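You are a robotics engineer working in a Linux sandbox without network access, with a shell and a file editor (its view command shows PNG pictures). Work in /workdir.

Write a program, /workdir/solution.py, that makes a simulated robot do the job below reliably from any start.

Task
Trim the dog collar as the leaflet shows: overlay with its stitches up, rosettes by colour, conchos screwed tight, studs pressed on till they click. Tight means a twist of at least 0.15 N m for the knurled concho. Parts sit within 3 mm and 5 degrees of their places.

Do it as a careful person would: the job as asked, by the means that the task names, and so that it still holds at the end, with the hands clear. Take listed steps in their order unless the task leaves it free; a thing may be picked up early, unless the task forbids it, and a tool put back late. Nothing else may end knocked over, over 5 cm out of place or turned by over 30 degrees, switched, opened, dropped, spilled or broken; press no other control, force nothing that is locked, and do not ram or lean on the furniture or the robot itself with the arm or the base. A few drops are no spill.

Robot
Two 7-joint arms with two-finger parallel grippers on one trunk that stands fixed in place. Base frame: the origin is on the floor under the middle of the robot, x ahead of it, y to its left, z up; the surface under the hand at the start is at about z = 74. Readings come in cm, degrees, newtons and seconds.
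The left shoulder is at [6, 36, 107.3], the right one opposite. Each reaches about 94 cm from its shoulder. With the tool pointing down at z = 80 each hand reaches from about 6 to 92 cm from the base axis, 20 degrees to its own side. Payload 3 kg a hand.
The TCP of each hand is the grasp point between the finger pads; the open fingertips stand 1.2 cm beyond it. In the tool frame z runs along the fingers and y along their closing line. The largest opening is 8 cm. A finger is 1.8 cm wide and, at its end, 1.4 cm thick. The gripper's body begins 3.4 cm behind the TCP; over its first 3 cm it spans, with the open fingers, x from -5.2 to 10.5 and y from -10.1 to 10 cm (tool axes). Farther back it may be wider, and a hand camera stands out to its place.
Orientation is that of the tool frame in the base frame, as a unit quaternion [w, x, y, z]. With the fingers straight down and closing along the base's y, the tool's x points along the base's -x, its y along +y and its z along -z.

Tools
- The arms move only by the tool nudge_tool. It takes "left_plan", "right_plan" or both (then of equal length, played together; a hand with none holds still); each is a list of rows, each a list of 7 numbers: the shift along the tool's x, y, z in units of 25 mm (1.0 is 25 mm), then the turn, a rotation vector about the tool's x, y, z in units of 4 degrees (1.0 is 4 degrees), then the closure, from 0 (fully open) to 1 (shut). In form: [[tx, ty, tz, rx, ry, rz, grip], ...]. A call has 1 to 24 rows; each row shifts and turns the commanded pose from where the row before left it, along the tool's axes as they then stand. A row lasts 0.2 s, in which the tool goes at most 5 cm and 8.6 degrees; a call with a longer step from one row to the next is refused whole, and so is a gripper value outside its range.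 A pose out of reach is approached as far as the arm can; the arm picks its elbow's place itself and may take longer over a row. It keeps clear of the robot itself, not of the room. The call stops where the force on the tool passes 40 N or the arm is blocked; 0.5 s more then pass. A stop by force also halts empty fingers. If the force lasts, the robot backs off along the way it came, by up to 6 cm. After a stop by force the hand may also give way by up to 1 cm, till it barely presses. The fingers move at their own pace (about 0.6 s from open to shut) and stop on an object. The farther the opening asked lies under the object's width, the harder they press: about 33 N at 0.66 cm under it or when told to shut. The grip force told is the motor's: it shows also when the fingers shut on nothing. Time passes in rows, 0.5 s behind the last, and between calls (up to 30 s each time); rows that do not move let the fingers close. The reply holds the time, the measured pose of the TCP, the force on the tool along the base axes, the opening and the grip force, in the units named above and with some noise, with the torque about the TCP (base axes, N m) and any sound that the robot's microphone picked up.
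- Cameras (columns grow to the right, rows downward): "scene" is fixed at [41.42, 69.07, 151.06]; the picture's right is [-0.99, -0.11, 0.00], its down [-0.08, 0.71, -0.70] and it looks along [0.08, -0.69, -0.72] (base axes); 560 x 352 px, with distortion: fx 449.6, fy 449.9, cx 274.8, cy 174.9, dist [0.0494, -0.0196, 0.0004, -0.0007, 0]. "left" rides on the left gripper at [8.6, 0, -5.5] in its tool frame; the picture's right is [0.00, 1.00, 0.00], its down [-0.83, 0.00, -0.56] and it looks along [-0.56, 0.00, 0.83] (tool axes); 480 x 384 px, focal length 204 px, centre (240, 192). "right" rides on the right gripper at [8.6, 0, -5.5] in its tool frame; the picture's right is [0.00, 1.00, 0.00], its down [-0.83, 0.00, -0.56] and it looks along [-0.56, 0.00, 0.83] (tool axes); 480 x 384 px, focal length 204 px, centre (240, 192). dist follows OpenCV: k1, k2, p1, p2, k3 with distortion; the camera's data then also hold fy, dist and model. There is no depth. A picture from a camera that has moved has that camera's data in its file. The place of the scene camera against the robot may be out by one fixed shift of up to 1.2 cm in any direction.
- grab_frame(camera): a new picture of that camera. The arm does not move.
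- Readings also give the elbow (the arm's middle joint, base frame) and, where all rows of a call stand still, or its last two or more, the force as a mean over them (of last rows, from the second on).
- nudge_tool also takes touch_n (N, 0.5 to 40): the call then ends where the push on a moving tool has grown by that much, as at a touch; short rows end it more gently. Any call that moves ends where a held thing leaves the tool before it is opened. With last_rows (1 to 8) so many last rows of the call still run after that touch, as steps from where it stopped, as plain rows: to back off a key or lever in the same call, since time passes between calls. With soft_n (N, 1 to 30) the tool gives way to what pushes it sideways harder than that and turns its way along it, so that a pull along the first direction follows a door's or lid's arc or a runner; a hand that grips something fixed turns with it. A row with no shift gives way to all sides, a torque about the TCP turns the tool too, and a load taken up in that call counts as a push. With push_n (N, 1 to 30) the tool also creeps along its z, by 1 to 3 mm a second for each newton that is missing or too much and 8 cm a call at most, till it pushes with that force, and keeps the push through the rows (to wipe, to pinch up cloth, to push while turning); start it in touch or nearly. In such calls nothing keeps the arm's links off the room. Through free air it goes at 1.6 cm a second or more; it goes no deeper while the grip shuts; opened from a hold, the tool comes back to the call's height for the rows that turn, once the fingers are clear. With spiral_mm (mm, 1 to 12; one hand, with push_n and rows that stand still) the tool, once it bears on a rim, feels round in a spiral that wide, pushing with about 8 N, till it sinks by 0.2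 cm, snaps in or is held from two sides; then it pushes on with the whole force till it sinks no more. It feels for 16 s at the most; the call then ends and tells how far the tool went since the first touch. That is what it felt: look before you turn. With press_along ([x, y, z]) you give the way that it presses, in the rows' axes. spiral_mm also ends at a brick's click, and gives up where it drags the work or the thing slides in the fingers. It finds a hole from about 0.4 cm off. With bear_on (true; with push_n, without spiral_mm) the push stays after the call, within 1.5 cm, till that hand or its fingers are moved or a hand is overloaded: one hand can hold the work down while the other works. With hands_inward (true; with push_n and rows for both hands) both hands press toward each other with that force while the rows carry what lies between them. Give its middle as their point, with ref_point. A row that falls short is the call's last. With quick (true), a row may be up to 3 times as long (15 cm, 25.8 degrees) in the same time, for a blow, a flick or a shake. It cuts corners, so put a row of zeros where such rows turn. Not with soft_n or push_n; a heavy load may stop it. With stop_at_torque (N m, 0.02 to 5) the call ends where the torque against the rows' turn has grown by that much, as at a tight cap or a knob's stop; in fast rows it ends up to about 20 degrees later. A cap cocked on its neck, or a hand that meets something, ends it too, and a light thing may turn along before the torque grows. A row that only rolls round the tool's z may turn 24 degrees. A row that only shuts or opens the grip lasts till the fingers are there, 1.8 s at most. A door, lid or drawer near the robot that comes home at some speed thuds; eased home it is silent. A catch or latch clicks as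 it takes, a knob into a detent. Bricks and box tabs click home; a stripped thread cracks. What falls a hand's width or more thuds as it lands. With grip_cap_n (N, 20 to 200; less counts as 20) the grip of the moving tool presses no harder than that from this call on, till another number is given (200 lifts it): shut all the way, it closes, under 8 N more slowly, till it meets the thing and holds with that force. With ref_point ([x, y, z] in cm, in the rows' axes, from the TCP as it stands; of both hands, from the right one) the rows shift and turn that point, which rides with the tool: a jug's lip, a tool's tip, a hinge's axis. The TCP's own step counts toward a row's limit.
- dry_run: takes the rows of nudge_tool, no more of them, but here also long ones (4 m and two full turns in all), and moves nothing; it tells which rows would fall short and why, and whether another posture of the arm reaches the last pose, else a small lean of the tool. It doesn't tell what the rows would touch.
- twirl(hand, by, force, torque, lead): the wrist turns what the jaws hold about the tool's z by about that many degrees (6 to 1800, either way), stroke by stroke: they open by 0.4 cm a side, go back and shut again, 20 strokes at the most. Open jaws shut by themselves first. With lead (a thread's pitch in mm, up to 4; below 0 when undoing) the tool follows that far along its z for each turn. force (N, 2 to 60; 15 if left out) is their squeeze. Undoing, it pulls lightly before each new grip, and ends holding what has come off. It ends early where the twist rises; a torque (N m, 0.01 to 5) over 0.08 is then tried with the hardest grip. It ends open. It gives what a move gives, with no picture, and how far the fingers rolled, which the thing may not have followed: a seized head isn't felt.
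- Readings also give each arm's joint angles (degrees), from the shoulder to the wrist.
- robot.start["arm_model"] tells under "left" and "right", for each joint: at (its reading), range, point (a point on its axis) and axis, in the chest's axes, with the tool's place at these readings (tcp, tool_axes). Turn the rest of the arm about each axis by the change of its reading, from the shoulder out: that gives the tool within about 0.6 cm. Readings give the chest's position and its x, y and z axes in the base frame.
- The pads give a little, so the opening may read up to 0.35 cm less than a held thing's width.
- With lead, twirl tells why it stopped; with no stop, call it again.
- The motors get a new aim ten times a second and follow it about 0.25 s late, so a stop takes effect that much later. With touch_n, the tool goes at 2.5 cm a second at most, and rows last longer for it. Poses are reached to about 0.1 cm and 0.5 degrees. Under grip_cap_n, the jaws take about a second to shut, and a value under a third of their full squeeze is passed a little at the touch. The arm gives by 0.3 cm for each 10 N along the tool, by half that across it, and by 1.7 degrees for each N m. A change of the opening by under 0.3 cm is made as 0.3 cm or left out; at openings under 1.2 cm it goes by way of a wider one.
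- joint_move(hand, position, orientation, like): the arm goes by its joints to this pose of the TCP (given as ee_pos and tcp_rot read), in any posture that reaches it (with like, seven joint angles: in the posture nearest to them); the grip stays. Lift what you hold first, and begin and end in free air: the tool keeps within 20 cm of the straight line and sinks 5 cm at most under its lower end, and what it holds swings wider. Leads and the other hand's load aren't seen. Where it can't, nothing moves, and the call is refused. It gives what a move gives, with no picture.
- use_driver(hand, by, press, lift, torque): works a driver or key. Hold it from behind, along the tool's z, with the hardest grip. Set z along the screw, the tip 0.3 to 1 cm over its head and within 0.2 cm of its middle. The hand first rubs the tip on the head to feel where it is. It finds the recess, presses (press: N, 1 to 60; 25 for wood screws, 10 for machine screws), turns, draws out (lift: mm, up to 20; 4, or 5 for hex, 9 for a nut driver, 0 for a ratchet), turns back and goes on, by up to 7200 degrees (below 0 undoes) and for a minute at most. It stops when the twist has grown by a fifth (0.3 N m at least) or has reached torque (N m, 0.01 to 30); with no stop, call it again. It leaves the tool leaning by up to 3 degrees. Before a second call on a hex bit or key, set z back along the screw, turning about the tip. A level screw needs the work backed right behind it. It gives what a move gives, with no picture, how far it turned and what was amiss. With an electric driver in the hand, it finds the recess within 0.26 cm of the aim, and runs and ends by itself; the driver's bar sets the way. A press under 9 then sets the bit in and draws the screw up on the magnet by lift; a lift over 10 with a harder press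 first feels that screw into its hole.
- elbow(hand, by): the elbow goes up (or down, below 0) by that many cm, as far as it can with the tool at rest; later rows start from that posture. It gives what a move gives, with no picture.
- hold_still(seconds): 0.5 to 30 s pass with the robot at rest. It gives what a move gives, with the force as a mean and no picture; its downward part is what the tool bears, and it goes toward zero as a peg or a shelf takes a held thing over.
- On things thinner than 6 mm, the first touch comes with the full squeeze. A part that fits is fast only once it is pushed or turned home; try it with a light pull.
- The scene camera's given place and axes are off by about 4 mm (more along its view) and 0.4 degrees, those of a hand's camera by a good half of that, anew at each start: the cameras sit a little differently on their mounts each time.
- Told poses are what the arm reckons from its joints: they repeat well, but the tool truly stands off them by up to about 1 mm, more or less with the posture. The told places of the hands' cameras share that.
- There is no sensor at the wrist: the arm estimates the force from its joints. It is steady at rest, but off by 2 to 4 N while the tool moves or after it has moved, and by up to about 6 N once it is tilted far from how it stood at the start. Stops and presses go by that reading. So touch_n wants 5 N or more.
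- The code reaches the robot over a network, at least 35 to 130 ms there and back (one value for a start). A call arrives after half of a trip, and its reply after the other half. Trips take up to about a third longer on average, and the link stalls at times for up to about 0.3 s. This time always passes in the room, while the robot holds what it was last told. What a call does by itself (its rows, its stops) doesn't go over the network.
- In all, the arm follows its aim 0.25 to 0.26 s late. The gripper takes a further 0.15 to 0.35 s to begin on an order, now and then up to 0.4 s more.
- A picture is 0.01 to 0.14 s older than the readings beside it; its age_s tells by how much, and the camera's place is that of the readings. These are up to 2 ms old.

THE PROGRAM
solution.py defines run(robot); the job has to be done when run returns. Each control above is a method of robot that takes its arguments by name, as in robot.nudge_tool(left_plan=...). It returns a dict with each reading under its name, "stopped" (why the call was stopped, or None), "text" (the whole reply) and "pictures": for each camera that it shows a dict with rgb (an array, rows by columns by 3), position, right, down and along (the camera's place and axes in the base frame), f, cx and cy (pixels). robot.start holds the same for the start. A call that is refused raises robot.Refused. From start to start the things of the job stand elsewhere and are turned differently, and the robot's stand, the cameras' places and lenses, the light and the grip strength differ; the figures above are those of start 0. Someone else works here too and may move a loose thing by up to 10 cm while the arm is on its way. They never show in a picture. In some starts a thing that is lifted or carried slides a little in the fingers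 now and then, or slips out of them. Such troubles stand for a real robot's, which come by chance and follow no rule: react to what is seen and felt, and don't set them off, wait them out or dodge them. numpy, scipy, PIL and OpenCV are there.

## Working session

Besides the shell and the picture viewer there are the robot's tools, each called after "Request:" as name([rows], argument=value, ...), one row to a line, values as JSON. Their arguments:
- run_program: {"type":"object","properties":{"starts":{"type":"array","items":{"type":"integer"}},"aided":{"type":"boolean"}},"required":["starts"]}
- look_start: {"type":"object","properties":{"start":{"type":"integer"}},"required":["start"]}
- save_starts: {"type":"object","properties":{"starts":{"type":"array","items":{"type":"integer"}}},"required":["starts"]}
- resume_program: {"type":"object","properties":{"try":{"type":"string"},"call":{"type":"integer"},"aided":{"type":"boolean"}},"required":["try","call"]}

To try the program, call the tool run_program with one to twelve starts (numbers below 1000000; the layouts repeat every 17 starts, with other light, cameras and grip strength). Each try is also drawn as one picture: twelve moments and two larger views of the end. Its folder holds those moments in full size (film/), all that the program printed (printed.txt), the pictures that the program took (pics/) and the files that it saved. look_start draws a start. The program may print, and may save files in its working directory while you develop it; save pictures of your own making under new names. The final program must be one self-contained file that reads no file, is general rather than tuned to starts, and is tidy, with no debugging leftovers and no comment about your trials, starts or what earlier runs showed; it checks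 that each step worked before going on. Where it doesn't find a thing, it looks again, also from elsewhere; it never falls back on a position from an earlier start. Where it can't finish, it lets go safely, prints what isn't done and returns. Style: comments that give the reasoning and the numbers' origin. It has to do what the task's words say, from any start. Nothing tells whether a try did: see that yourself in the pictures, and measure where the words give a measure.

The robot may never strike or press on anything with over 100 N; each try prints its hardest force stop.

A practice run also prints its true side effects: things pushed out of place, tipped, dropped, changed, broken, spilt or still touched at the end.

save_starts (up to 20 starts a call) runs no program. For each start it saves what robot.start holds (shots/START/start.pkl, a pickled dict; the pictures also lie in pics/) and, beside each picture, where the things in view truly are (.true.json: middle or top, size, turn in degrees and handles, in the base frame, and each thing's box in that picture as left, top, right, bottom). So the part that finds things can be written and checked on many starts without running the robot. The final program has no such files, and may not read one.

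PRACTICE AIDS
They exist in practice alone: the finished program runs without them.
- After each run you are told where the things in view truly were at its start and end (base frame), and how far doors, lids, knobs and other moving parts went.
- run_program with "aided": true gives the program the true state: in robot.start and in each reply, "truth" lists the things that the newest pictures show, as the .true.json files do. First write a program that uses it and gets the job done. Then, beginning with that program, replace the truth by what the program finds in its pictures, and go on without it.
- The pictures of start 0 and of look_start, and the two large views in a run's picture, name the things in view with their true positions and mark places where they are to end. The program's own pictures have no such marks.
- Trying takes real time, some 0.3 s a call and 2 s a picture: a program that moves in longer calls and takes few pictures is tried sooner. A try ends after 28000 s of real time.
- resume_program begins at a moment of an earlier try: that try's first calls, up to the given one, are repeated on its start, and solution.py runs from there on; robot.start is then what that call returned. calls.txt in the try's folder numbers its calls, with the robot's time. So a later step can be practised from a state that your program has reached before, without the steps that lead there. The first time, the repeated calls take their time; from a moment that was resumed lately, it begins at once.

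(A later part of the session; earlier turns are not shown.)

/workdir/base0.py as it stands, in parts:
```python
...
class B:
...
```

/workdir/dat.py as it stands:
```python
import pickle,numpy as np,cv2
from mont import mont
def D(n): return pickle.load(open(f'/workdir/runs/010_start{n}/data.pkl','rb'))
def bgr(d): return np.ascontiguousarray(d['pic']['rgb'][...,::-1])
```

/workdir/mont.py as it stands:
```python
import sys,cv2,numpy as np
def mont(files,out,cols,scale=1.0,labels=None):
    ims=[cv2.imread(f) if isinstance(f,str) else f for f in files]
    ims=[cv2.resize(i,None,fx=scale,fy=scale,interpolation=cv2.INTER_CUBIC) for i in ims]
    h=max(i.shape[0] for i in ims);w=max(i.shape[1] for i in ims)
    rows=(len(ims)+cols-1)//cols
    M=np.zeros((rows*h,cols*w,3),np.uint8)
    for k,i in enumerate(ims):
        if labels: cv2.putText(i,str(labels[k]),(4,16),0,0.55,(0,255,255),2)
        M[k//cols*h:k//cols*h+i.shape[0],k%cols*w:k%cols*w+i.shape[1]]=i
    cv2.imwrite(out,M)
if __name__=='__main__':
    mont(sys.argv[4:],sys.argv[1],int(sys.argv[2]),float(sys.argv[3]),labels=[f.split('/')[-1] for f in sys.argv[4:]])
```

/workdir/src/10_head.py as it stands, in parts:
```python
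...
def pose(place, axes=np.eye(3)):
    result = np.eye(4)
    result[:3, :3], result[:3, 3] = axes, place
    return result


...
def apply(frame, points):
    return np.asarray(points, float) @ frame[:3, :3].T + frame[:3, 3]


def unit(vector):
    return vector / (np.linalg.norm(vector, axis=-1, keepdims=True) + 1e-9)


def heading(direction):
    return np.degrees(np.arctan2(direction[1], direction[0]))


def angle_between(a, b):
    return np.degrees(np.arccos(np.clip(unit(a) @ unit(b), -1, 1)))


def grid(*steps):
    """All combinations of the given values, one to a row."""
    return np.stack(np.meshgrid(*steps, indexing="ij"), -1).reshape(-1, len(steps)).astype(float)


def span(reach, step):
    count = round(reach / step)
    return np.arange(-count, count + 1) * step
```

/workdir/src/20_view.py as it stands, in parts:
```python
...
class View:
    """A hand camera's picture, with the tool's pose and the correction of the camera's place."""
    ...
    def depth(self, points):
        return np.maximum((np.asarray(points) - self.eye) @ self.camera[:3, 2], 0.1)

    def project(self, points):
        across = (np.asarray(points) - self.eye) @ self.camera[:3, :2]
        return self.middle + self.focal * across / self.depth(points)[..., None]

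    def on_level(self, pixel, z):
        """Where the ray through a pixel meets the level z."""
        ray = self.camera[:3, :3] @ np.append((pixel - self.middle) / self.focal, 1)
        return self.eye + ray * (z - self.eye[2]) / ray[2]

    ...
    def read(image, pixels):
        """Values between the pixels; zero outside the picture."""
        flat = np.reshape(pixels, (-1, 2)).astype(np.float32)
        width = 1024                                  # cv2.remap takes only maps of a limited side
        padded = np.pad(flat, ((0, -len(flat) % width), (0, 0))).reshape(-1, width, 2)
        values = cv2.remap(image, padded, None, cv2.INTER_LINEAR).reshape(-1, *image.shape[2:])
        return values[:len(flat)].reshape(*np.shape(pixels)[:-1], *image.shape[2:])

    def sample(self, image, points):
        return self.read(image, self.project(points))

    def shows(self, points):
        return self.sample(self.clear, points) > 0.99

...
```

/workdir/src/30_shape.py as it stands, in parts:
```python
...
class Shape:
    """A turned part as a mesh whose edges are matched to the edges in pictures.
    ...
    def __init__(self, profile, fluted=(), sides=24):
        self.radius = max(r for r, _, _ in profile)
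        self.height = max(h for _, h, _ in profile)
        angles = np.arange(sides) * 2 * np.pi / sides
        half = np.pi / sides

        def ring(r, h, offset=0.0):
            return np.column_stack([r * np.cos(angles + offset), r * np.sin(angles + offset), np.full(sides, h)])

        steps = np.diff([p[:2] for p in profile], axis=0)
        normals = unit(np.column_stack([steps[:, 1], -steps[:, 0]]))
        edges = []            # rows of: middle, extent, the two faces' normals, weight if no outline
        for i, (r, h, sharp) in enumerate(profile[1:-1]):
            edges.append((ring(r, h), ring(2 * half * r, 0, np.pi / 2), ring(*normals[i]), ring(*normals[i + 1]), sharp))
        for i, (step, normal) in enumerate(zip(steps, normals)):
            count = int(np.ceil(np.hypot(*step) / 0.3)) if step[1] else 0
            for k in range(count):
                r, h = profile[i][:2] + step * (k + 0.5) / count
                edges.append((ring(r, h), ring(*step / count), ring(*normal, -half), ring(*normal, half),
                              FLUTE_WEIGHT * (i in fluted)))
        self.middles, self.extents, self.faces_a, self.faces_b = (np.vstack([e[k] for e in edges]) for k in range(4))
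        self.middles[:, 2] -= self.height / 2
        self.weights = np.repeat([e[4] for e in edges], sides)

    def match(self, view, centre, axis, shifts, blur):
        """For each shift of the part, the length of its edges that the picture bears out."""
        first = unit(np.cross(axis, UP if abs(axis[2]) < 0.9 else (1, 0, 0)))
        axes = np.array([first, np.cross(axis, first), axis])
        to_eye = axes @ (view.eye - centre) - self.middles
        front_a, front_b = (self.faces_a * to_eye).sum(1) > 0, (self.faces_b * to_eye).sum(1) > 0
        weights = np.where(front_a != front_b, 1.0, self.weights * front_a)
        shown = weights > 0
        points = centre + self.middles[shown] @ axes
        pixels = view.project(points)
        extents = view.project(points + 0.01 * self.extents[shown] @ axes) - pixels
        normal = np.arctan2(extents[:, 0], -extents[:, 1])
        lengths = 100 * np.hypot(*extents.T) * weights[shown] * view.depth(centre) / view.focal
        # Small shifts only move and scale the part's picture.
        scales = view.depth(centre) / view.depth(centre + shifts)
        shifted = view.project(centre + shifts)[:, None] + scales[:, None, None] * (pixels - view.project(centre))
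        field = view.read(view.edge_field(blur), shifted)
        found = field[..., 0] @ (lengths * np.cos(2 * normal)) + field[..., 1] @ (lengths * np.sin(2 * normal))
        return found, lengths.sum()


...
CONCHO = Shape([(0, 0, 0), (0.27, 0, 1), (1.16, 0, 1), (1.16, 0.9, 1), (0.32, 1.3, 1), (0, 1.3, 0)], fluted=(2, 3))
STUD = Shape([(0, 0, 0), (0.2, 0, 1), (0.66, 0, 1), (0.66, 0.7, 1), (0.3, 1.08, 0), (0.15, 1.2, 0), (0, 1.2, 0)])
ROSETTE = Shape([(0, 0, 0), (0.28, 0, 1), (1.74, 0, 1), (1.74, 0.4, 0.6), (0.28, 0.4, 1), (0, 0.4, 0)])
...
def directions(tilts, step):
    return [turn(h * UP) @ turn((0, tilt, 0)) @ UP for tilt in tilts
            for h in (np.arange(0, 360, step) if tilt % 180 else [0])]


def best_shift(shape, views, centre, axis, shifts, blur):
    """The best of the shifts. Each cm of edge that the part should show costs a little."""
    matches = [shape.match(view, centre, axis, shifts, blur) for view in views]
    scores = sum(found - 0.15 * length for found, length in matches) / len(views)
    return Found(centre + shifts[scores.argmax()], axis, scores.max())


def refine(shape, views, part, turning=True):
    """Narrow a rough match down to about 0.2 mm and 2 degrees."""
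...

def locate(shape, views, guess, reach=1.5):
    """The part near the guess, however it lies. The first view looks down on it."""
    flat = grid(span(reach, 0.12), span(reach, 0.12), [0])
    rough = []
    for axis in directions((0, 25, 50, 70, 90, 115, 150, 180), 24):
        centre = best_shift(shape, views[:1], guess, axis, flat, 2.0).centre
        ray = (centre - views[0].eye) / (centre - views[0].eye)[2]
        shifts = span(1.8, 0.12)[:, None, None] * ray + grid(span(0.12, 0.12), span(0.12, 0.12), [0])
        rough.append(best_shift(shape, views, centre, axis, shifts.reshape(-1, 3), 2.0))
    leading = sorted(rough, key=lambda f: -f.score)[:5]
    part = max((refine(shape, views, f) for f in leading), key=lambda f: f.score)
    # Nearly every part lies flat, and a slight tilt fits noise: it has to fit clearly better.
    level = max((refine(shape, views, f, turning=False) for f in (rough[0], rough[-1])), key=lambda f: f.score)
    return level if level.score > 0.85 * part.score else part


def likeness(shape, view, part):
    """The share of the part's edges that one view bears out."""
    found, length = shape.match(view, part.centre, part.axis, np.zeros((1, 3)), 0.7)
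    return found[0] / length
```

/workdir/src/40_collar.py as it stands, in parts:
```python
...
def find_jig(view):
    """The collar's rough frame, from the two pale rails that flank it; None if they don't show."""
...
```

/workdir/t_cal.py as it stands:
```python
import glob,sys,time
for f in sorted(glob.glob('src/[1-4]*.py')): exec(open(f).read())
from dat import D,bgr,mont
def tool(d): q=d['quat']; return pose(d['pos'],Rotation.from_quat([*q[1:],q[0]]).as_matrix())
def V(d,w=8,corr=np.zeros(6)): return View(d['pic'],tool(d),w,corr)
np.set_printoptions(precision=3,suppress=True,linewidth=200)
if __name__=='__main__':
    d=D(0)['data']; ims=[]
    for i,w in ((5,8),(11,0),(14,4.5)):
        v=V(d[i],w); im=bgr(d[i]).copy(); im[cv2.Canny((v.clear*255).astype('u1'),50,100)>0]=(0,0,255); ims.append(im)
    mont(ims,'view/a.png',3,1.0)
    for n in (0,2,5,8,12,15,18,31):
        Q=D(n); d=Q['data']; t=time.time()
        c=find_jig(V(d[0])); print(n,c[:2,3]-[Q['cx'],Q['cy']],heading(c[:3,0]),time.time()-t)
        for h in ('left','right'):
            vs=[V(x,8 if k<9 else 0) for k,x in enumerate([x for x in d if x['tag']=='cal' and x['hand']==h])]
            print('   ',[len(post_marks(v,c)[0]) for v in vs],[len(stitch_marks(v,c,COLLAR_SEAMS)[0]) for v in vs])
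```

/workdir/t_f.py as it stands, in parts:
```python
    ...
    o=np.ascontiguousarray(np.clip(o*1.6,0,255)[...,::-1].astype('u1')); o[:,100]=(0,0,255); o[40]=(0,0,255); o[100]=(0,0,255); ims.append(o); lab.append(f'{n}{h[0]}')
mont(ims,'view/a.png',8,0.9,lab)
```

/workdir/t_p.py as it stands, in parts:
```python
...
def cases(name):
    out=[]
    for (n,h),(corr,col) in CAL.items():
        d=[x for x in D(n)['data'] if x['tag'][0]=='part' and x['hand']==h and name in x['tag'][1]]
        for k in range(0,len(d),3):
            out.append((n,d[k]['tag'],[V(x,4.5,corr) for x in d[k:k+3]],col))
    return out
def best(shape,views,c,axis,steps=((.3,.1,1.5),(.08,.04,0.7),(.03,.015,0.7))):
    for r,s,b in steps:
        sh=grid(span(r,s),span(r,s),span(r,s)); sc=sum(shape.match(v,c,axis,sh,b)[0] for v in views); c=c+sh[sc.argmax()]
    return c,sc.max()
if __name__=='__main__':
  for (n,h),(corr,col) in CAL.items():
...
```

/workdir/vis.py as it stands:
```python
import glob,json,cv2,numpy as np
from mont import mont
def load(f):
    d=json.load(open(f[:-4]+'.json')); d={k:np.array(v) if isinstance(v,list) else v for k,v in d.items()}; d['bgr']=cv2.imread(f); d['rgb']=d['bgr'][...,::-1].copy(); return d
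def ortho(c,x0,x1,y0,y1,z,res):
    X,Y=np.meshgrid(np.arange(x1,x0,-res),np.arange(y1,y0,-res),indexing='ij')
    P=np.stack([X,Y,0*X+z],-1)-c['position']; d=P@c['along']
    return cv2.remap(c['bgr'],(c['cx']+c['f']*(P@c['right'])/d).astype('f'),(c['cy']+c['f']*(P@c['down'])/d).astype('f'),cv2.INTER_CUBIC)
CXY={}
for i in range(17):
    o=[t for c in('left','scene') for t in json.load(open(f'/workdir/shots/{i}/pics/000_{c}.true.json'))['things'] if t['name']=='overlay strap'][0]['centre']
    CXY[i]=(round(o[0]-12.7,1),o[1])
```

```bash
cd /workdir && cat > t_s.py <<'E'
from t_p import *
def draw(shape,view,centre,axis,r=None,size=240):
    p=view.project(centre); r=r or 204/view.depth(centre)*shape.radius*1.8; k=size/(2*r)
    M=np.array([[k,0,size/2-k*p[0]],[0,k,size/2-k*p[1]]]); im=cv2.warpAffine(view.rgb[...,::-1].astype('u1'),M,(size,size),flags=cv2.INTER_CUBIC)
    first=unit(np.cross(axis,UP if abs(axis[2])<0.9 else (1,0,0))); axes=np.array([first,np.cross(axis,first),axis])
    te=axes@(view.eye-centre)-shape.middles; a,b=(shape.faces_a*te).sum(1)>0,(shape.faces_b*te).sum(1)>0
    w=np.where(a!=b,1,shape.weights*a)
    for q in view.project(centre+shape.middles[w>.5]@axes): cv2.circle(im,tuple((M@[*q,1]).round().astype(int)),1,(255,0,255),-1)
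    return im
if __name__=='__main__':
    A=cases('stud'); C=[c for c in A if c[1][3]==0]
    def mk(p): return Shape([(0,0,0),(.2,0,1),(.66,0,1),(.66,p[0],1),(.48,p[1],0),(.3,p[2],0),(.14,p[3],0),(0,p[3],0)])
    p=np.array([.72,.92,1.08,1.18])
    base=[best(STUD,v,np.array(t[2]),UP)[0]-UP*.6 for n,t,v,col in C]
    for it in range(3):
        for k in range(4):
            vals=p[k]+span(.1,.02); sc=[]
            for x in vals:
                q=p.copy(); q[k]=x; S=mk(q); sc.append(np.mean([best(S,c[2],b+UP*S.height/2,UP,((.02,.02,.7),))[1] for c,b in zip(C,base)]))
            p[k]=vals[np.argmax(sc)]
            if it==2: print(k,p[k],np.array(sc).round(1))
            S=mk(p); base=[best(S,c[2],b+UP*S.height/2,UP,((.03,.015,0.7),))[0]-UP*S.height/2 for c,b in zip(C,base)]
    ims=[]
    for j in (1,3,12):
        ims+=[draw(S,v,base[j]+UP*S.height/2,UP) for v in C[j][2]]
    c=[c for c in A if c[1][3]!=0][0]; f=locate(S,c[2],np.array(c[1][2])); ims+=[draw(S,v,f.centre,f.axis) for v in c[2]]
    mont(ims,'view/a.png',6,1.0)
E
python3 t_s.py
```

```text
0 0.7 [24.8 26.3 27.2 28.1 28.6 28.8 28.8 28.8 28.4 28.  27.4]
1 0.8600000000000001 [28.  28.2 28.4 28.5 28.7 28.8 28.9 28.9 28.5 28.  27.1]
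2 1.2400000000000002 [28.2 28.4 28.7 28.8 28.9 28.9 28.8 28.7 28.5 28.3 28.1]
3 0.8799999999999999 [29.1 29.1 29.1 29.1 29.  28.9 28.8 28.7 28.7 28.5 28.3]
```

View /workdir/view/a.png

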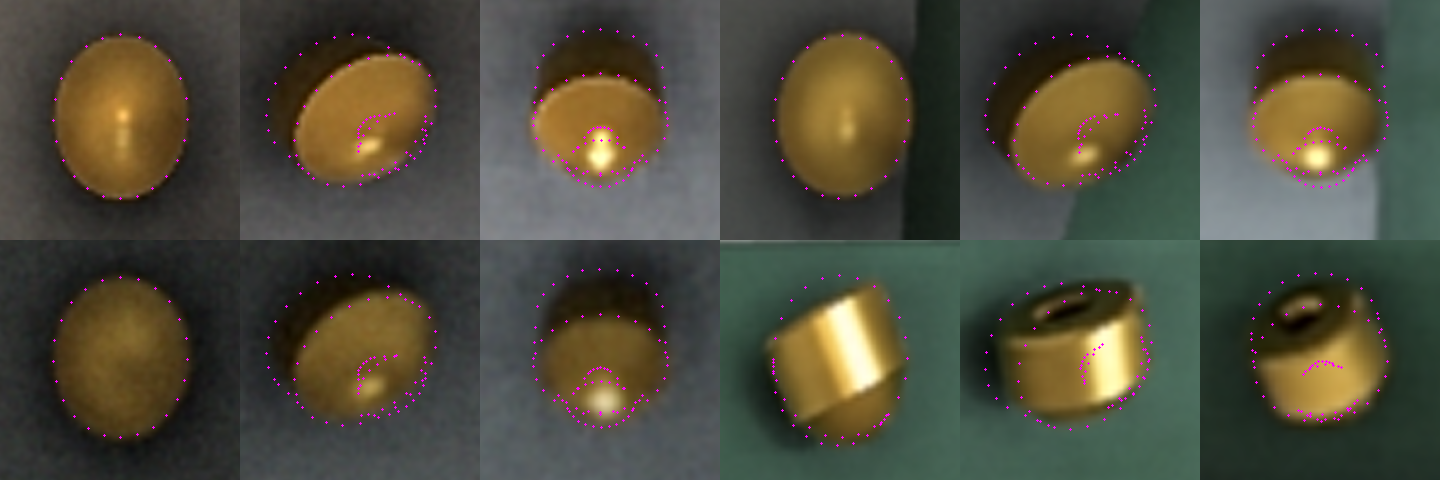

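```bash
cd /workdir && python3 - <<'E'
s=open('src/30_shape.py').read()
s=s.replace("STUD = Shape([(0, 0, 0), (0.2, 0, 1), (0.66, 0, 1), (0.66, 0.7, 1), (0.3, 1.08, 0), (0.15, 1.2, 0), (0, 1.2, 0)])",
"STUD = Shape([(0, 0, 0), (0.24, 0, 1), (0.655, 0, 1), (0.655, 0.72, 1), (0.35, 1.04, 0), (0.12, 1.2, 0), (0, 1.2, 0)])")
s=s.replace('''        self.height = max(h for _, h, _ in profile)
''','''        self.height = max(h for _, h, _ in profile)
        self.corners = np.array([(r, h - self.height / 2) for r, h, _ in profile])
''')
s=s.replace('''    def match(self, view''','''    def underside(self, axis):
        """How far the lowest point lies below the centre."""
        return (self.corners @ (np.hypot(axis[0], axis[1]), -axis[2])).max()

    def match(self, view''')
a=s.index('def locate('); b=s.index('def likeness')
s=s[:a]+'''def locate(shape, views, guess, ground, reach=1.5):
    """The part near the guess, however it lies. The first view looks down on it."""
    def gap(centres, axis):
        return centres[..., 2] - shape.underside(axis) - ground(centres)

    flat = grid(span(reach, 0.12), span(reach, 0.12), [0])
    rough = []
    for axis in directions((0, 25, 50, 70, 90, 115, 150, 180), 24):
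        centre = best_shift(shape, views[:1], guess, axis, flat, 2.0).centre
        ray = (centre - views[0].eye) / (centre - views[0].eye)[2]
        shifts = (span(2.4, 0.12)[:, None, None] * ray + grid(span(0.12, 0.12), span(0.12, 0.12), [0])).reshape(-1, 3)
        rough.append(best_shift(shape, views, centre, axis, shifts[gap(centre + shifts, axis) > -0.2], 2.0))
    # Nearly every part lies flat, and a slight tilt can always fit some noise: it must do clearly better.
    level = [refine(shape, views, f, turning=False) for f in (rough[0], rough[-1])]
    tilted = [refine(shape, views, f) for f in sorted(rough, key=lambda f: -f.score)[:5]]
    options = [(f.score, f) for f in level] + [(0.85 * f.score, f) for f in tilted]
    return max(options, key=lambda o: o[0] - 100 * (gap(o[1].centre, o[1].axis) < -0.3))[1]


'''+s[b:]
s=s.replace('found - 0.15 * length','found - 0.3 * length')
open('src/30_shape.py','w').write(s)
E
cat > t_l.py <<'E'
from t_p import *
def mkground(col):
    inv=np.linalg.inv(col)
    def ground(P):
        q=apply(inv,P); on=(q[...,0]>BOARD_X[0]+.3)&(q[...,0]<BOARD_X[1]-.3)&(abs(q[...,1])<35.7)
        return col[2,3]-COLLAR_THICK-BOARD_THICK*~on
    return ground
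if __name__=='__main__':
  for name,shape in (('concho',CONCHO),('stud',STUD)):
    for n,t,views,col in cases(name):
        g=np.array(t[2])+[0.6,-0.5,0]; g[2]=75.6; t0=time.time()
        out=''
        for vs in (views[:2],views):
            p=locate(shape,vs,g,mkground(col))
            out+=' | %s tilt %3.0f hd %4.0f sc %.1f %s'%((p.centre-t[2]-col[:3,3]+[D(n)['cx'],D(n)['cy'],75.85]).round(2),angle_between(p.axis,UP),heading(p.axis),p.score,np.array([likeness(shape,v,p) for v in views]).round(2))
        if name=='stud' or t[3] or angle_between(p.axis,UP)>1: print(n,name[:3],t[3],out)
E
python3 t_l.py
```

```text
0 con 180  | [-0.01 -0.02 -0.06] tilt 180 hd    0 sc 18.9 [1.98 1.63 1.59] | [-0.01 -0.02 -0.05] tilt 180 hd    0 sc 18.5 [1.98 1.63 1.59]
0 con 45  | [-0.08  0.02  0.09] tilt  46 hd  176 sc 11.5 [0.79 0.96 0.89] | [-0.06  0.01  0.07] tilt  47 hd  173 sc 11.0 [0.77 0.94 0.93]
5 con 53  | [-0.06  0.04  0.11] tilt  58 hd -174 sc 7.3 [0.66 0.68 0.75] | [-0.09  0.05  0.13] tilt  56 hd -171 sc 7.7 [0.6  0.72 0.8 ]
12 con 180  | [-0.03  0.07 -0.1 ] tilt 180 hd    0 sc 15.3 [1.66 1.36 1.6 ] | [-0.02  0.07 -0.09] tilt 180 hd    0 sc 16.3 [1.64 1.38 1.62]
18 con 47  | [-0.01  0.09 -0.02] tilt  49 hd -180 sc 9.4 [0.76 0.78 0.39] | [-0.    0.04 -0.12] tilt  47 hd -179 sc 8.2 [0.69 0.74 0.79]
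0 stu 0  | [-0.01 -0.04 -0.03] tilt   0 hd    0 sc 8.7 [1.75 1.85 1.17] | [-0.01 -0.04 -0.03] tilt   0 hd    0 sc 7.6 [1.74 1.84 1.17]
0 stu 0  | [-0.03 -0.06 -0.09] tilt   0 hd    0 sc 7.8 [1.98 1.43 1.04] | [-0.01 -0.06 -0.04] tilt   0 hd    0 sc 6.9 [1.95 1.39 1.21]
0 stu 0  | [-0.01 -0.06 -0.04] tilt   0 hd    0 sc 7.7 [1.94 1.44 1.31] | [-0.01 -0.06 -0.06] tilt   0 hd    0 sc 7.3 [1.94 1.44 1.31]
2 stu 90  | [-0.1  -0.    0.03] tilt  93 hd   23 sc 6.7 [1.22 0.87 0.81] | [-0.1  -0.    0.11] tilt  94 hd   25 sc 6.1 [1.22 0.82 0.95]
2 stu 0  | [-0.09 -0.08 -0.09] tilt   9 hd   48 sc 8.0 [1.88 1.16 0.97] | [-0.06 -0.06 -0.06] tilt   0 hd    0 sc 6.2 [1.59 1.34 1.16]
2 stu 0  | [-0.06 -0.01  0.01] tilt   0 hd    0 sc 7.4 [1.95 1.33 0.98] | [-0.05 -0.03 -0.  ] tilt   0 hd    0 sc 6.5 [1.99 1.27 1.08]
5 stu 0  | [-0.04  0.01  0.02] tilt   0 hd    0 sc 6.4 [1.56 1.31 1.55] | [-0.03  0.03 -0.02] tilt   0 hd    0 sc 7.0 [1.54 1.32 1.61]
5 stu 0  | [-0.03  0.01 -0.01] tilt   0 hd    0 sc 6.3 [1.57 1.27 1.56] | [-0.03  0.01 -0.02] tilt   0 hd    0 sc 6.8 [1.56 1.27 1.57]
5 stu 0  | [-0.04 -0.04 -0.03] tilt   0 hd    0 sc 7.7 [1.94 1.41 1.22] | [-0.02 -0.03  0.  ] tilt   0 hd    0 sc 7.2 [1.84 1.45 1.34]
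8 stu 0  | [-0.06  0.01 -0.02] tilt   4 hd  126 sc 7.3 [1.68 1.19 1.64] | [-0.05  0.02 -0.06] tilt   0 hd    0 sc 7.1 [1.49 1.2  1.84]
8 stu 0  | [-0.05 -0.04 -0.08] tilt   0 hd    0 sc 7.6 [1.83 1.51 1.23] | [-0.04 -0.04 -0.06] tilt   0 hd    0 sc 7.0 [1.82 1.49 1.28]
8 stu 0  | [-0.03 -0.04 -0.02] tilt   0 hd    0 sc 7.5 [1.9  1.44 1.32] | [-0.02 -0.05 -0.01] tilt   0 hd    0 sc 7.1 [1.88 1.43 1.35]
12 stu 0  | [-0.07 -0.04 -0.11] tilt   0 hd    0 sc 6.1 [1.67 1.18 0.61] | [-0.05 -0.04 -0.03] tilt   0 hd    0 sc 5.0 [1.7  1.05 0.85]
12 stu 0  | [-0.03 -0.06 -0.12] tilt   0 hd    0 sc 6.0 [1.7  1.11 0.64] | [-0.02 -0.06 -0.02] tilt   9 hd  -49 sc 6.0 [1.7  1.01 0.95]
12 stu 0  | [ 0.   -0.04  0.02] tilt   7 hd -107 sc 6.6 [1.68 0.96 0.96] | [-0.01 -0.04 -0.  ] tilt   0 hd    0 sc 5.2 [1.67 0.99 1.04]
15 stu 0  | [-0.   -0.05 -0.01] tilt   0 hd    0 sc 7.2 [1.87 1.33 1.3 ] | [-0.   -0.05 -0.03] tilt   0 hd    0 sc 6.8 [1.87 1.33 1.31]
15 stu 0  | [-0.   -0.04  0.01] tilt   0 hd    0 sc 7.2 [1.93 1.3  1.25] | [-0.   -0.04 -0.01] tilt   0 hd    0 sc 6.8 [1.93 1.28 1.28]
15 stu 0  | [-0.01 -0.04 -0.05] tilt   0 hd    0 sc 7.6 [1.98 1.39 1.26] | [-0.   -0.04 -0.03] tilt   0 hd    0 sc 7.0 [1.97 1.37 1.29]
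18 stu 0  | [-0.04 -0.07 -0.06] tilt   0 hd    0 sc 7.2 [1.92 1.31 1.23] | [-0.03 -0.07 -0.02] tilt   0 hd    0 sc 6.9 [1.88 1.29 1.33]
18 stu 0  | [-0.03 -0.05 -0.05] tilt   0 hd    0 sc 7.1 [1.9  1.29 1.32] | [-0.02 -0.05 -0.06] tilt   0 hd    0 sc 6.9 [1.9  1.28 1.34]
18 stu 0  | [-0.01 -0.12  0.03] tilt   6 hd   90 sc 7.0 [1.76 1.03 1.08] | [-0.02 -0.12  0.03] tilt   0 hd    0 sc 5.7 [1.84 0.91 1.22]
31 stu 0  | [-0.04  0.01  0.03] tilt   8 hd  -81 sc 7.0 [1.58 1.13 1.34] | [-0.04  0.    0.01] tilt   0 hd    0 sc 6.6 [1.62 1.14 1.56]
31 stu 0  | [-0.04 -0.05 -0.04] tilt   0 hd    0 sc 7.9 [1.94 1.5  1.07] | [-0.03 -0.06 -0.  ] tilt   0 hd    0 sc 7.0 [1.97 1.48 1.15]
31 stu 0  | [ 0.06 -0.04  0.06] tilt   9 hd -110 sc 7.4 [1.81 1.05 0.75] | [ 0.01 -0.05 -0.02] tilt   0 hd    0 sc 5.4 [1.22 1.27 1.16]
```

```bash
cd /workdir && ls runs/004_start0/ runs/004_start0/pics && cat runs/004_start0/calls.txt | head -20 && python3 - <<'E'
import json,glob
from vis import CXY
for i in range(17):
    T={}
    for f in glob.glob(f'shots/{i}/pics/*.true.json')+glob.glob(f'runs/00[45]_start{i}/pics/*.true.json'):
        for t in json.load(open(f))['things']: T[t['name'],tuple(t['centre'])]=t
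    print(i,CXY[i],len(T),[(t['name'],t['centre'],t['size']) for t in T.values() if not any(k in t['name'] for k in('concho','stud','rosette','overlay'))])
E
```

```text
runs/004_start0/:
calls.txt
film
film.png
pics
printed.txt
solution.py

runs/004_start0/pics:
000_left.json
000_left.png
000_right.json
000_right.png
000_scene.json
000_scene.png
003_left.json
003_left.png
006_left.json
006_left.png
008_left.json
008_left.png
012_right.json
012_right.png
014_right.json
014_right.png
1 1.2 s nudge_tool
2 3.4 s nudge_tool
3 3.5 s grab_frame
4 5.2 s nudge_tool
5 5.3 s grab_frame
6 6.7 s nudge_tool
7 6.8 s grab_frame
8 8.7 s nudge_tool
9 10.9 s nudge_tool
10 11.0 s grab_frame
11 14.1 s nudge_tool
12 14.2 s grab_frame
0 (57.0, 1.5) 16 []
1 (57.0, 1.5) 16 []
2 (62.0, -8.5) 16 []
3 (62.0, 6.5) 16 []
4 (67.0, -3.5) 16 []
5 (52.0, 1.5) 16 [('dog collar', [52.0, 0.9, 76.3], [56.8, 4.9, 1.8]), ('collar board', [50.5, 1.5, 75.3], [72.0, 34.0, 2.7])]
6 (52.0, -3.5) 16 []
7 (57.0, 6.5) 16 []
8 (57.0, -3.5) 16 []
9 (62.0, 1.5) 16 []
10 (62.0, 6.5) 16 []
11 (62.0, 6.5) 16 []
12 (52.0, 6.5) 16 []
13 (57.0, 1.5) 16 []
14 (57.0, 1.5) 16 []
15 (67.0, -3.5) 16 []
16 (47.0, 1.5) 16 []
```

```bash
cd /workdir && python3 - <<'E'
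import glob
from mont import mont
fs=[sorted(glob.glob(f'runs/00[45]_start{i}/pics/*_left.png'))[1] for i in range(17)]
mont(fs,'view/a.png',5,0.66,list(range(17)))
mont([f'shots/{i}/pics/000_scene.png' for i in range(17)],'view/b.png',4,0.66,list(range(17)))
E
```

```text
(no output)
```

View /workdir/view/a.png

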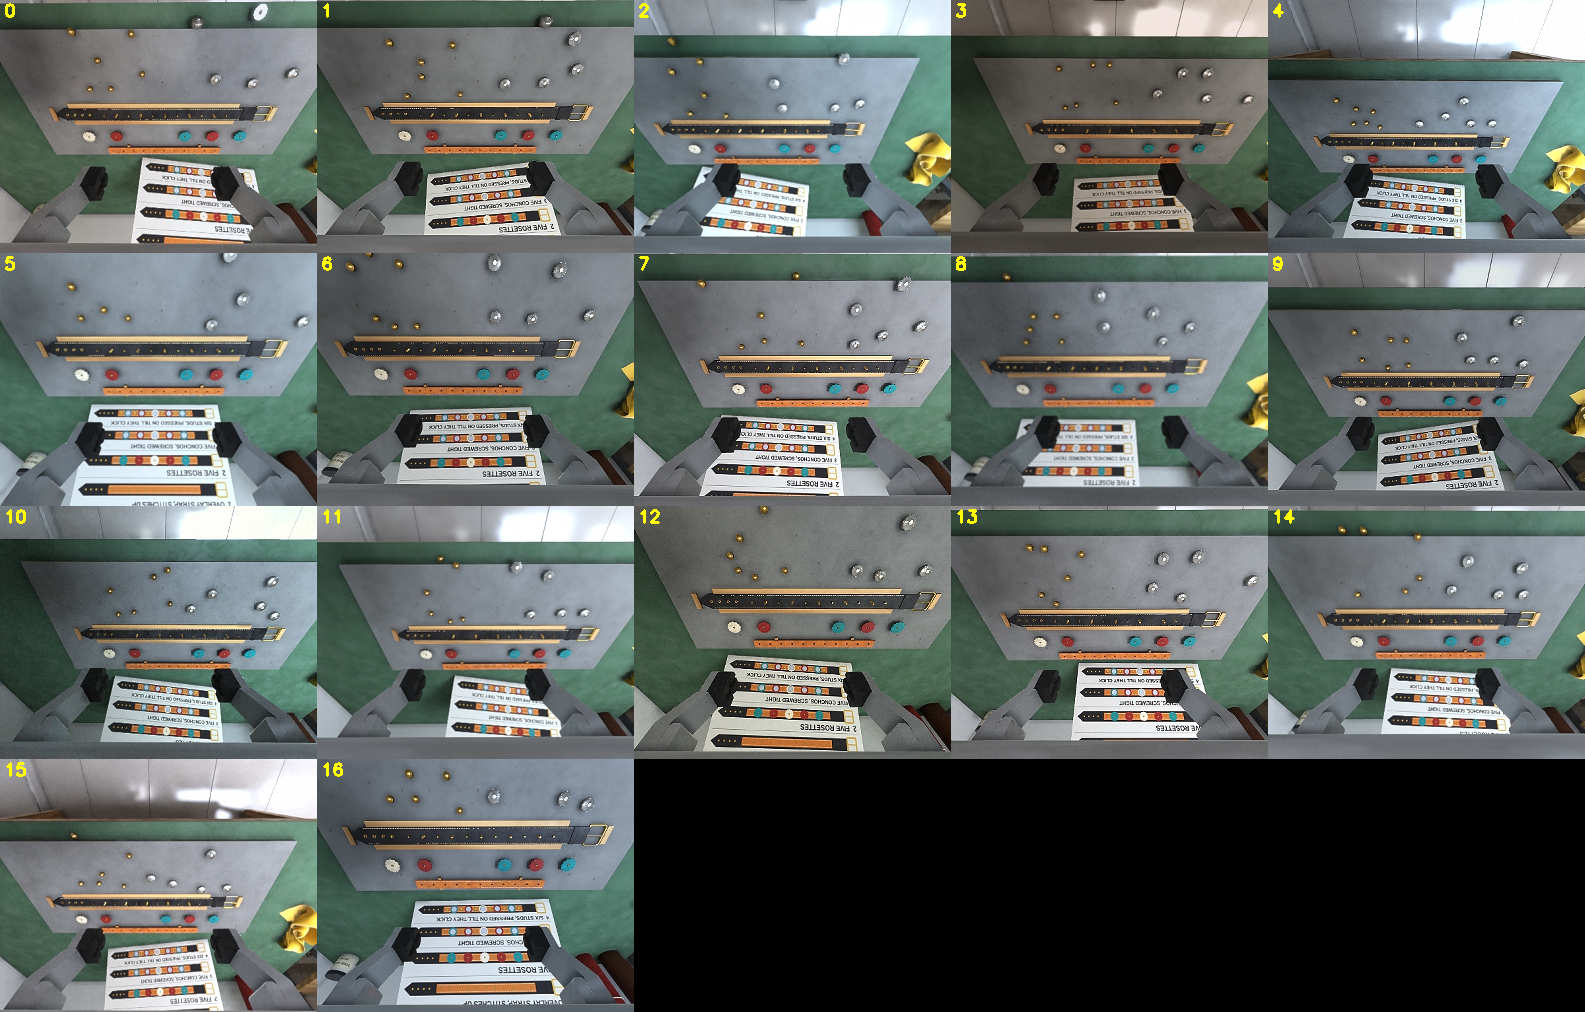

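```bash
cd /workdir && cat > src/45_survey.py <<'E'
# ---------------------------------------------------------------- finding the loose parts
class Bench:
    """The board and the table under it, placed by the collar's frame."""

    def __init__(self, collar):
        self.collar = collar
        self.top = collar[2, 3] - COLLAR_THICK

    def at(self, x, y, height=0.0):
        """The point so far from the middle post and so high over the board."""
        return np.append(apply(self.collar, (x, y, 0))[:2], self.top + height)

    def local(self, points):
        return (np.asarray(points) - self.collar[:3, 3]) @ self.collar[:3, :3]

    def within(self, points, xs, ys, margin=0.0):
        x, y, _ = np.moveaxis(self.local(points), -1, 0)
        return (x > xs[0] - margin) & (x < xs[1] + margin) & (y > ys[0] - margin) & (y < ys[1] + margin)

    def ground(self, points, margin=-0.3):
        return self.top - BOARD_THICK * ~self.within(points, BOARD_X, BOARD_Y, margin)

    def white(self, view):
        """The grey board's colour in this view: it tells the camera's colour cast and exposure."""
        points = apply(self.collar, grid(np.r_[-17:-4, 4:11], np.arange(-34, 35), [-COLLAR_THICK]))
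        points = points[view.shows(points)]
        return np.median(view.sample(view.rgb, points), axis=0) if len(points) > 10 else np.median(view.rgb, (0, 1))


def colour_of(view, centre, radius, white):
    """The colour on a ring about a point: red and blue against green, and lightness, as logs."""
    ring = centre + radius * np.array(directions([90], 15))
    logs = np.log((view.sample(view.rgb, ring) + 8) / (white + 8))
    return np.median(np.column_stack([logs[:, 0] - logs[:, 1], logs[:, 2] - logs[:, 1], logs.mean(1)]), axis=0)


def blobs(view, bench, radius):
    """Places where edges run all ways within the radius; the straight edges of the board don't."""
    cell = 0.1
    xs, ys = np.arange(BOARD_X[0] - 6, BOARD_X[1] + 4, cell), np.arange(BOARD_Y[0] - 5, BOARD_Y[1] + 5, cell)
    points = apply(bench.collar, grid(xs, ys, [0.3])).reshape(len(xs), len(ys), 3)
    plan = cv2.GaussianBlur(view.sample(np.log(view.rgb + 25), points), (0, 0), 1.0)
    rays = unit(points - view.eye)
    usable = cv2.erode((view.shows(points) & (rays[..., 2] < -0.55)).astype(np.float32), np.ones((7, 7)))
    dx, dy = np.gradient(plan, axis=(0, 1))
    soften = usable / np.sqrt((dx * dx + dy * dy).sum(-1) + 0.03 ** 2)
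    xx, xy, yy = (cv2.GaussianBlur(p.sum(-1) * soften, (0, 0), 0.7 * radius / cell) for p in (dx * dx, dx * dy, dy * dy))
    weaker = xx + yy - np.hypot(xx - yy, 2 * xy)
    peaks = (weaker == cv2.dilate(weaker, np.ones((15, 15)))) & (weaker * usable > 0.006)
    return points[peaks][np.argsort(-weaker[peaks])], np.sort(weaker[peaks])[::-1]


E
cat > devv.py <<'E'
from t_cal import *
import json
from vis import load,CXY
MOUNT=pose([8.6,0,-5.5],np.column_stack([[0,1,0],[-.8269,0,-.5624],[-.5624,0,.8269]]))
def VF(f,w=8,corr=np.zeros(6)):
    d=load(f); cam=pose(d['position'],np.column_stack([d['right'],d['down'],d['along']]))
    return View(d,cam@np.linalg.inv(MOUNT),w,corr)
def TRUE(i):
    T={}
    for f in glob.glob(f'shots/{i}/pics/*.true.json'):
        for t in json.load(open(f))['things']: T[t['name'],tuple(t['centre'])]=t
    return list(T.values())
E
cat > t_b.py <<'E'
from devv import *
rows=[]
for i in range(17):
    fs=sorted(glob.glob(f'runs/00[45]_start{i}/pics/0*.png'))[3:]
    vs=[VF(f) for f in fs]; col=find_jig(vs[0]); B=Bench(col); T=TRUE(i)
    print(i,(col[:2,3]-CXY[i]),len(T),[tuple((v.eye-col[:3,3]).round().astype(int).tolist()) for v in vs] if i==0 else '',end=' ')
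    for name,shape in (('concho',CONCHO),('stud',STUD),('rosette',ROSETTE)):
        worst=(0,0,9)
        for v in vs:
            P,S=blobs(v,B,shape.radius); w=B.white(v)
            for t in T:
                c=np.array(t['centre'])
                if name in t['name'] and v.shows(c+grid([-2,2],[-2,2],[0])).all() and unit(c-v.eye)[2]<-.62:
                    q=v.on_level(v.project(c),col[2,3]+.3); d=np.linalg.norm(P-q,axis=1); k=d.argmin()
                    worst=(max(worst[0],d[k]),max(worst[1],k),min(worst[2],S[k]))
                    rows.append((t['name'],*colour_of(v,c+UP*.2,shape.radius*.6,w)))
        print(name[:3],'d%.1f rank%d s%.3f'%worst,end=' | ')
    print()
for n in set(r[0] for r in rows):
    a=np.array([r[1:] for r in rows if r[0]==n]); print(n,len(a),np.percentile(a,[0,5,50,95,100],axis=0).T.round(2).tolist())
E
python3 t_b.py
```

```text
0 [0. 0.] 16 [(-18, -2, 32), (-15, 6, 18), (-16, 18, 16), (-17, -10, 16), (-14, -17, 12)] con d0.7 rank8 s0.093 | stu d1.1 rank11 s0.144 | ros d0.9 rank16 s0.065 | 
1 [-0.5  -0.25] 16  con d1.3 rank10 s0.099 | stu d0.8 rank26 s0.137 | ros d1.3 rank15 s0.071 | 
2 [ 0.   -0.25] 16  con d1.2 rank20 s0.074 | stu d0.8 rank8 s0.145 | ros d1.4 rank19 s0.053 | 
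3 [-0.25 -0.25] 16  con d0.9 rank10 s0.089 | stu d0.7 rank15 s0.145 | ros d1.1 rank16 s0.063 | 
4 [-0.25 -0.5 ] 16  con d0.8 rank23 s0.092 | stu d0.7 rank11 s0.134 | ros d0.9 rank9 s0.080 | 
5 [-0.25 -0.5 ] 16  con d0.8 rank11 s0.091 | stu d0.7 rank11 s0.127 | ros d0.9 rank11 s0.056 | 
6 [-0.25 -0.25] 16  con d0.8 rank13 s0.101 | stu d0.7 rank8 s0.142 | ros d1.3 rank12 s0.067 | 
7 [-0.5  -0.25] 16  con d1.0 rank15 s0.103 | stu d0.7 rank25 s0.136 | ros d1.3 rank16 s0.071 | 
8 [-0.25  0.  ] 16  con d0.8 rank21 s0.061 | stu d0.8 rank13 s0.115 | ros d0.9 rank21 s0.046 | 
9 [-0.5  -0.25] 16  con d0.7 rank13 s0.110 | stu d0.8 rank26 s0.139 | ros d1.3 rank18 s0.079 | 
10 [-0.75  0.  ] 16  con d1.1 rank20 s0.092 | stu d1.0 rank9 s0.154 | ros d1.6 rank16 s0.068 | 
11 [-0.5 -0.5] 16  con d1.6 rank14 s0.084 | stu d0.9 rank21 s0.115 | ros d2.0 rank16 s0.062 | 
12 [-0.25 -0.5 ] 16  con d0.6 rank17 s0.099 | stu d1.0 rank25 s0.128 | ros d1.0 rank13 s0.077 | 
13 [-0.25  0.25] 16  con d1.0 rank24 s0.096 | stu d0.8 rank31 s0.145 | ros d1.2 rank17 s0.075 | 
14 [-0.25 -0.25] 16  con d1.1 rank13 s0.088 | stu d0.8 rank28 s0.118 | ros d1.8 rank14 s0.063 | 
15 [ 0.  -0.5] 16  con d0.9 rank26 s0.080 | stu d0.7 rank23 s0.118 | ros d0.8 rank14 s0.063 | 
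16 [ 0.   -0.75] 16  con d0.9 rank18 s0.087 | stu d0.7 rank14 s0.136 | ros d1.2 rank11 s0.060 | 
cream leather rosette 14 [[0.04, 0.04, 0.06, 0.08, 0.08], [-0.14, -0.13, -0.12, -0.11, -0.11], [0.33, 0.37, 0.46, 0.54, 0.54]]
teal leather rosette 37 [[-1.35, -1.24, -1.06, -0.88, -0.75], [0.03, 0.03, 0.04, 0.04, 0.05], [-0.31, -0.3, -0.23, -0.14, -0.11]]
red leather rosette 32 [[0.8, 0.84, 0.97, 1.02, 1.03], [-0.07, -0.05, -0.03, -0.0, 0.01], [-0.63, -0.62, -0.47, -0.36, -0.36]]
brass stud 235 [[0.02, 0.09, 0.22, 0.28, 0.32], [-0.81, -0.75, -0.53, -0.25, -0.05], [-0.86, -0.59, -0.33, -0.12, -0.01]]
knurled concho 222 [[-0.01, 0.0, 0.02, 0.05, 0.07], [-0.09, -0.06, -0.03, -0.01, 0.01], [-0.37, -0.08, 0.13, 0.34, 0.6]]
```

```bash
cd /workdir && python3 - <<'E'
s=open('src/45_survey.py').read()
s=s.replace('(weaker * usable > 0.006)','(weaker * usable > 0.03)     # parts give 0.05 and more')
s=s.replace("    return points[peaks][np.argsort(-weaker[peaks])], np.sort(weaker[peaks])[::-1]\n","    return points[peaks]\n")
s=s.replace('''class Bench:''','''# Each kind's colour is a range of log(red / green), log(blue / green) and log lightness, all
# against the grey board: what the parts showed under different cameras, widened.
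Kind = namedtuple("Kind", "shape low high")
KINDS = {
    "teal rosette": Kind(ROSETTE, (-2.0, -0.12, -1.2), (-0.5, 0.25, 0.4)),
    "red rosette": Kind(ROSETTE, (0.55, -0.25, -1.3), (1.6, 0.2, 0.2)),
    "cream rosette": Kind(ROSETTE, (-0.03, -0.24, 0.1), (0.17, -0.04, 1.2)),
    "concho": Kind(CONCHO, (-0.13, -0.15, -0.7), (0.14, 0.1, 1.2)),
    "stud": Kind(STUD, (0.0, -1.2, -1.3), (0.45, -0.17, 0.25)),
}
Loose = namedtuple("Loose", "kind centre likeness")


class Bench:''')
s+='''def kind_of(view, shape, centre, white):
    colour = colour_of(view, centre, 0.6 * shape.radius, white)
    return next((name for name, kind in KINDS.items()
                 if kind.shape is shape and np.all((colour > kind.low) & (colour < kind.high))), None)


def spot(view, bench):
    """The parts that a view from above shows, to within about half a cm."""
    white, seen = bench.white(view), []
    near, nearer = grid(span(1.6, 0.16), span(1.6, 0.16), [0]), grid(span(0.12, 0.04), span(0.12, 0.04), [0])
    for shape in (ROSETTE, CONCHO, STUD):
        for blob in blobs(view, bench, shape.radius):
            blob = view.on_level(view.project(blob), bench.ground(blob) + 0.7)
            axes = directions([0, 30] if shape is ROSETTE else [0, 50, 90, 180], 45)
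            part = max((best_shift(shape, [view], blob, axis, near, 1.0) for axis in axes), key=lambda f: f.score)
            part = best_shift(shape, [view], part.centre, part.axis, nearer, 0.7)
            seen.append(Loose(kind_of(view, shape, part.centre, white), part.centre, likeness(shape, view, part)))
    return [s for s in seen if s.kind]


'''
open('src/45_survey.py','w').write(s)
E
cat > t_b.py <<'E'
from devv import *
import pickle
rows=[]
for i in range(17):
    fs=sorted(glob.glob(f'runs/00[45]_start{i}/pics/0*.png'))[3:]
    vs=[VF(f) for f in fs]; col=find_jig(vs[0]); B=Bench(col); T=TRUE(i); t0=time.time()
    for j,v in enumerate(vs):
        S=spot(v,B); used=set()
        for t in T:
            c=np.array(t['centre']); kind=[k for k in KINDS if all(w in t['name'] for w in k.split())]
            if not kind: continue
            m=[(np.linalg.norm((s.centre-c)[:2]),k) for k,s in enumerate(S) if s.kind==kind[0]]
            m=[x for x in m if x[0]<1.3]; used|={k for _,k in m}
            if m: rows.append(('T',kind[0],i,j,max(S[k].likeness for _,k in m),min(m)[0],B.local(c)))
            elif v.shows(c+grid([-2,2],[-2,2],[0])).all() and unit(c-v.eye)[2]<-.62: rows.append(('M',kind[0],i,j,0,t['tilt'],B.local(c)))
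        rows+=[('F',s.kind,i,j,s.likeness,0,B.local(s.centre)) for k,s in enumerate(S) if k not in used]
pickle.dump(rows,open('rows.pkl','wb')); print(time.time()-t0)
for k in KINDS:
    for tag in 'TF':
        r=sorted([x for x in rows if x[0]==tag and x[1]==k],key=lambda x:x[4]*(1 if tag=='T' else -1))
        print(k,tag,len(r),np.percentile([x[4] for x in r] or [0],[0,10,50,90,100]).round(2),[(x[2],x[3],round(float(x[4]),2),x[6][:2].round().tolist()) for x in r[:7]])
print([x[1:] for x in rows if x[0]=='M'])
E
time python3 t_b.py
```

```text
6.366767168045044
teal rosette T 69 [0.58 0.84 1.05 1.18 1.34] [(13, 1, 0.58, [7.0, 22.0]), (15, 0, 0.71, [7.0, 22.0]), (4, 0, 0.79, [7.0, 22.0]), (0, 2, 0.83, [7.0, 22.0]), (16, 2, 0.84, [7.0, 23.0]), (12, 2, 0.84, [7.0, 22.0]), (1, 2, 0.84, [8.0, 22.0])]
teal rosette F 1 [0.57 0.57 0.57 0.57 0.57] [(14, 1, 0.57, [6.0, 21.0])]
red rosette T 84 [0.72 0.82 0.94 1.45 1.63] [(7, 3, 0.72, [8.0, -14.0]), (13, 1, 0.74, [7.0, 14.0]), (12, 2, 0.75, [7.0, 14.0]), (8, 3, 0.76, [7.0, -14.0]), (16, 2, 0.78, [7.0, 15.0]), (6, 3, 0.79, [7.0, -14.0]), (5, 2, 0.8, [7.0, 14.0])]
red rosette F 0 [0. 0. 0. 0. 0.] []
cream rosette T 17 [1.14 1.47 1.69 1.76 1.82] [(15, 0, 1.14, [7.0, -22.0]), (4, 0, 1.28, [7.0, -22.0]), (13, 0, 1.59, [7.0, -22.0]), (8, 0, 1.62, [7.0, -22.0]), (9, 0, 1.63, [8.0, -22.0]), (6, 0, 1.63, [7.0, -22.0]), (12, 0, 1.66, [7.0, -22.0])]
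cream rosette F 34 [0.37 0.61 0.85 0.94 0.99] [(4, 3, 0.99, [3.0, -11.0]), (9, 3, 0.97, [3.0, -4.0]), (5, 3, 0.95, [2.0, -4.0]), (4, 3, 0.94, [3.0, -7.0]), (0, 3, 0.93, [1.0, -11.0]), (13, 3, 0.92, [2.0, -5.0]), (3, 3, 0.92, [2.0, -11.0])]
concho T 250 [0.51 0.61 0.77 1.04 1.46] [(8, 0, 0.51, [-10.0, 22.0]), (3, 0, 0.53, [-15.0, 16.0]), (8, 1, 0.55, [-13.0, 13.0]), (16, 0, 0.55, [-7.0, 17.0]), (9, 1, 0.55, [-16.0, 19.0]), (8, 0, 0.56, [-7.0, 16.0]), (5, 0, 0.56, [-17.0, 11.0])]
concho F 479 [0.2  0.31 0.5  0.76 0.93] [(13, 2, 0.93, [1.0, 25.0]), (16, 2, 0.91, [1.0, 26.0]), (7, 2, 0.89, [1.0, 26.0]), (4, 2, 0.87, [1.0, 26.0]), (10, 2, 0.87, [1.0, 25.0]), (14, 2, 0.87, [1.0, 25.0]), (6, 2, 0.87, [1.0, 25.0])]
stud T 281 [0.38 0.78 1.01 1.3  1.66] [(7, 4, 0.38, [-19.0, -5.0]), (7, 4, 0.41, [-5.0, -18.0]), (14, 0, 0.6, [-18.0, -3.0]), (2, 0, 0.65, [-5.0, -9.0]), (15, 0, 0.66, [-7.0, -12.0]), (8, 0, 0.66, [-7.0, -16.0]), (11, 0, 0.67, [-5.0, -9.0])]
stud F 693 [0.33 0.54 0.73 1.19 1.73] [(9, 4, 1.73, [-14.0, -17.0]), (13, 4, 1.53, [-16.0, -18.0]), (1, 2, 1.39, [-3.0, 1.0]), (1, 2, 1.36, [-3.0, 3.0]), (13, 3, 1.34, [-16.0, -18.0]), (1, 1, 1.34, [2.0, -13.0]), (9, 2, 1.32, [-2.0, 6.0])]
[('concho', 0, 0, 0, 45, array([-19.6 ,   5.7 ,  -0.65])), ('concho', 1, 0, 0, 0, array([-16.1 ,  18.15,   0.25])), ('concho', 1, 0, 0, 47, array([-19.1 ,  12.15,  -0.55])), ('stud', 2, 0, 0, 0, array([-17.8 , -10.95,   0.15])), ('stud', 3, 0, 0, 0, array([-17.05,  -6.25,   0.15])), ('stud', 3, 0, 0, 0, array([-17.05,  -9.85,   0.15])), ('stud', 7, 0, 0, 0, array([-18.7 ,  -5.35,  -1.25])), ('concho', 8, 0, 0, 0, array([-16.05,   1.5 ,   0.25])), ('concho', 11, 0, 0, 0, array([-15.618,  10.574,   0.25 ])), ('stud', 11, 0, 0, 0, array([-17.972,  -9.688,   0.15 ])), ('stud', 11, 0, 0, 0, array([-19.233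, -13.166,  -1.25 ])), ('stud', 13, 0, 0, 0, array([-16.15, -14.95,   0.15]))]
real	1m55.340s
user	2m20.401s
sys	0m1.192s
```

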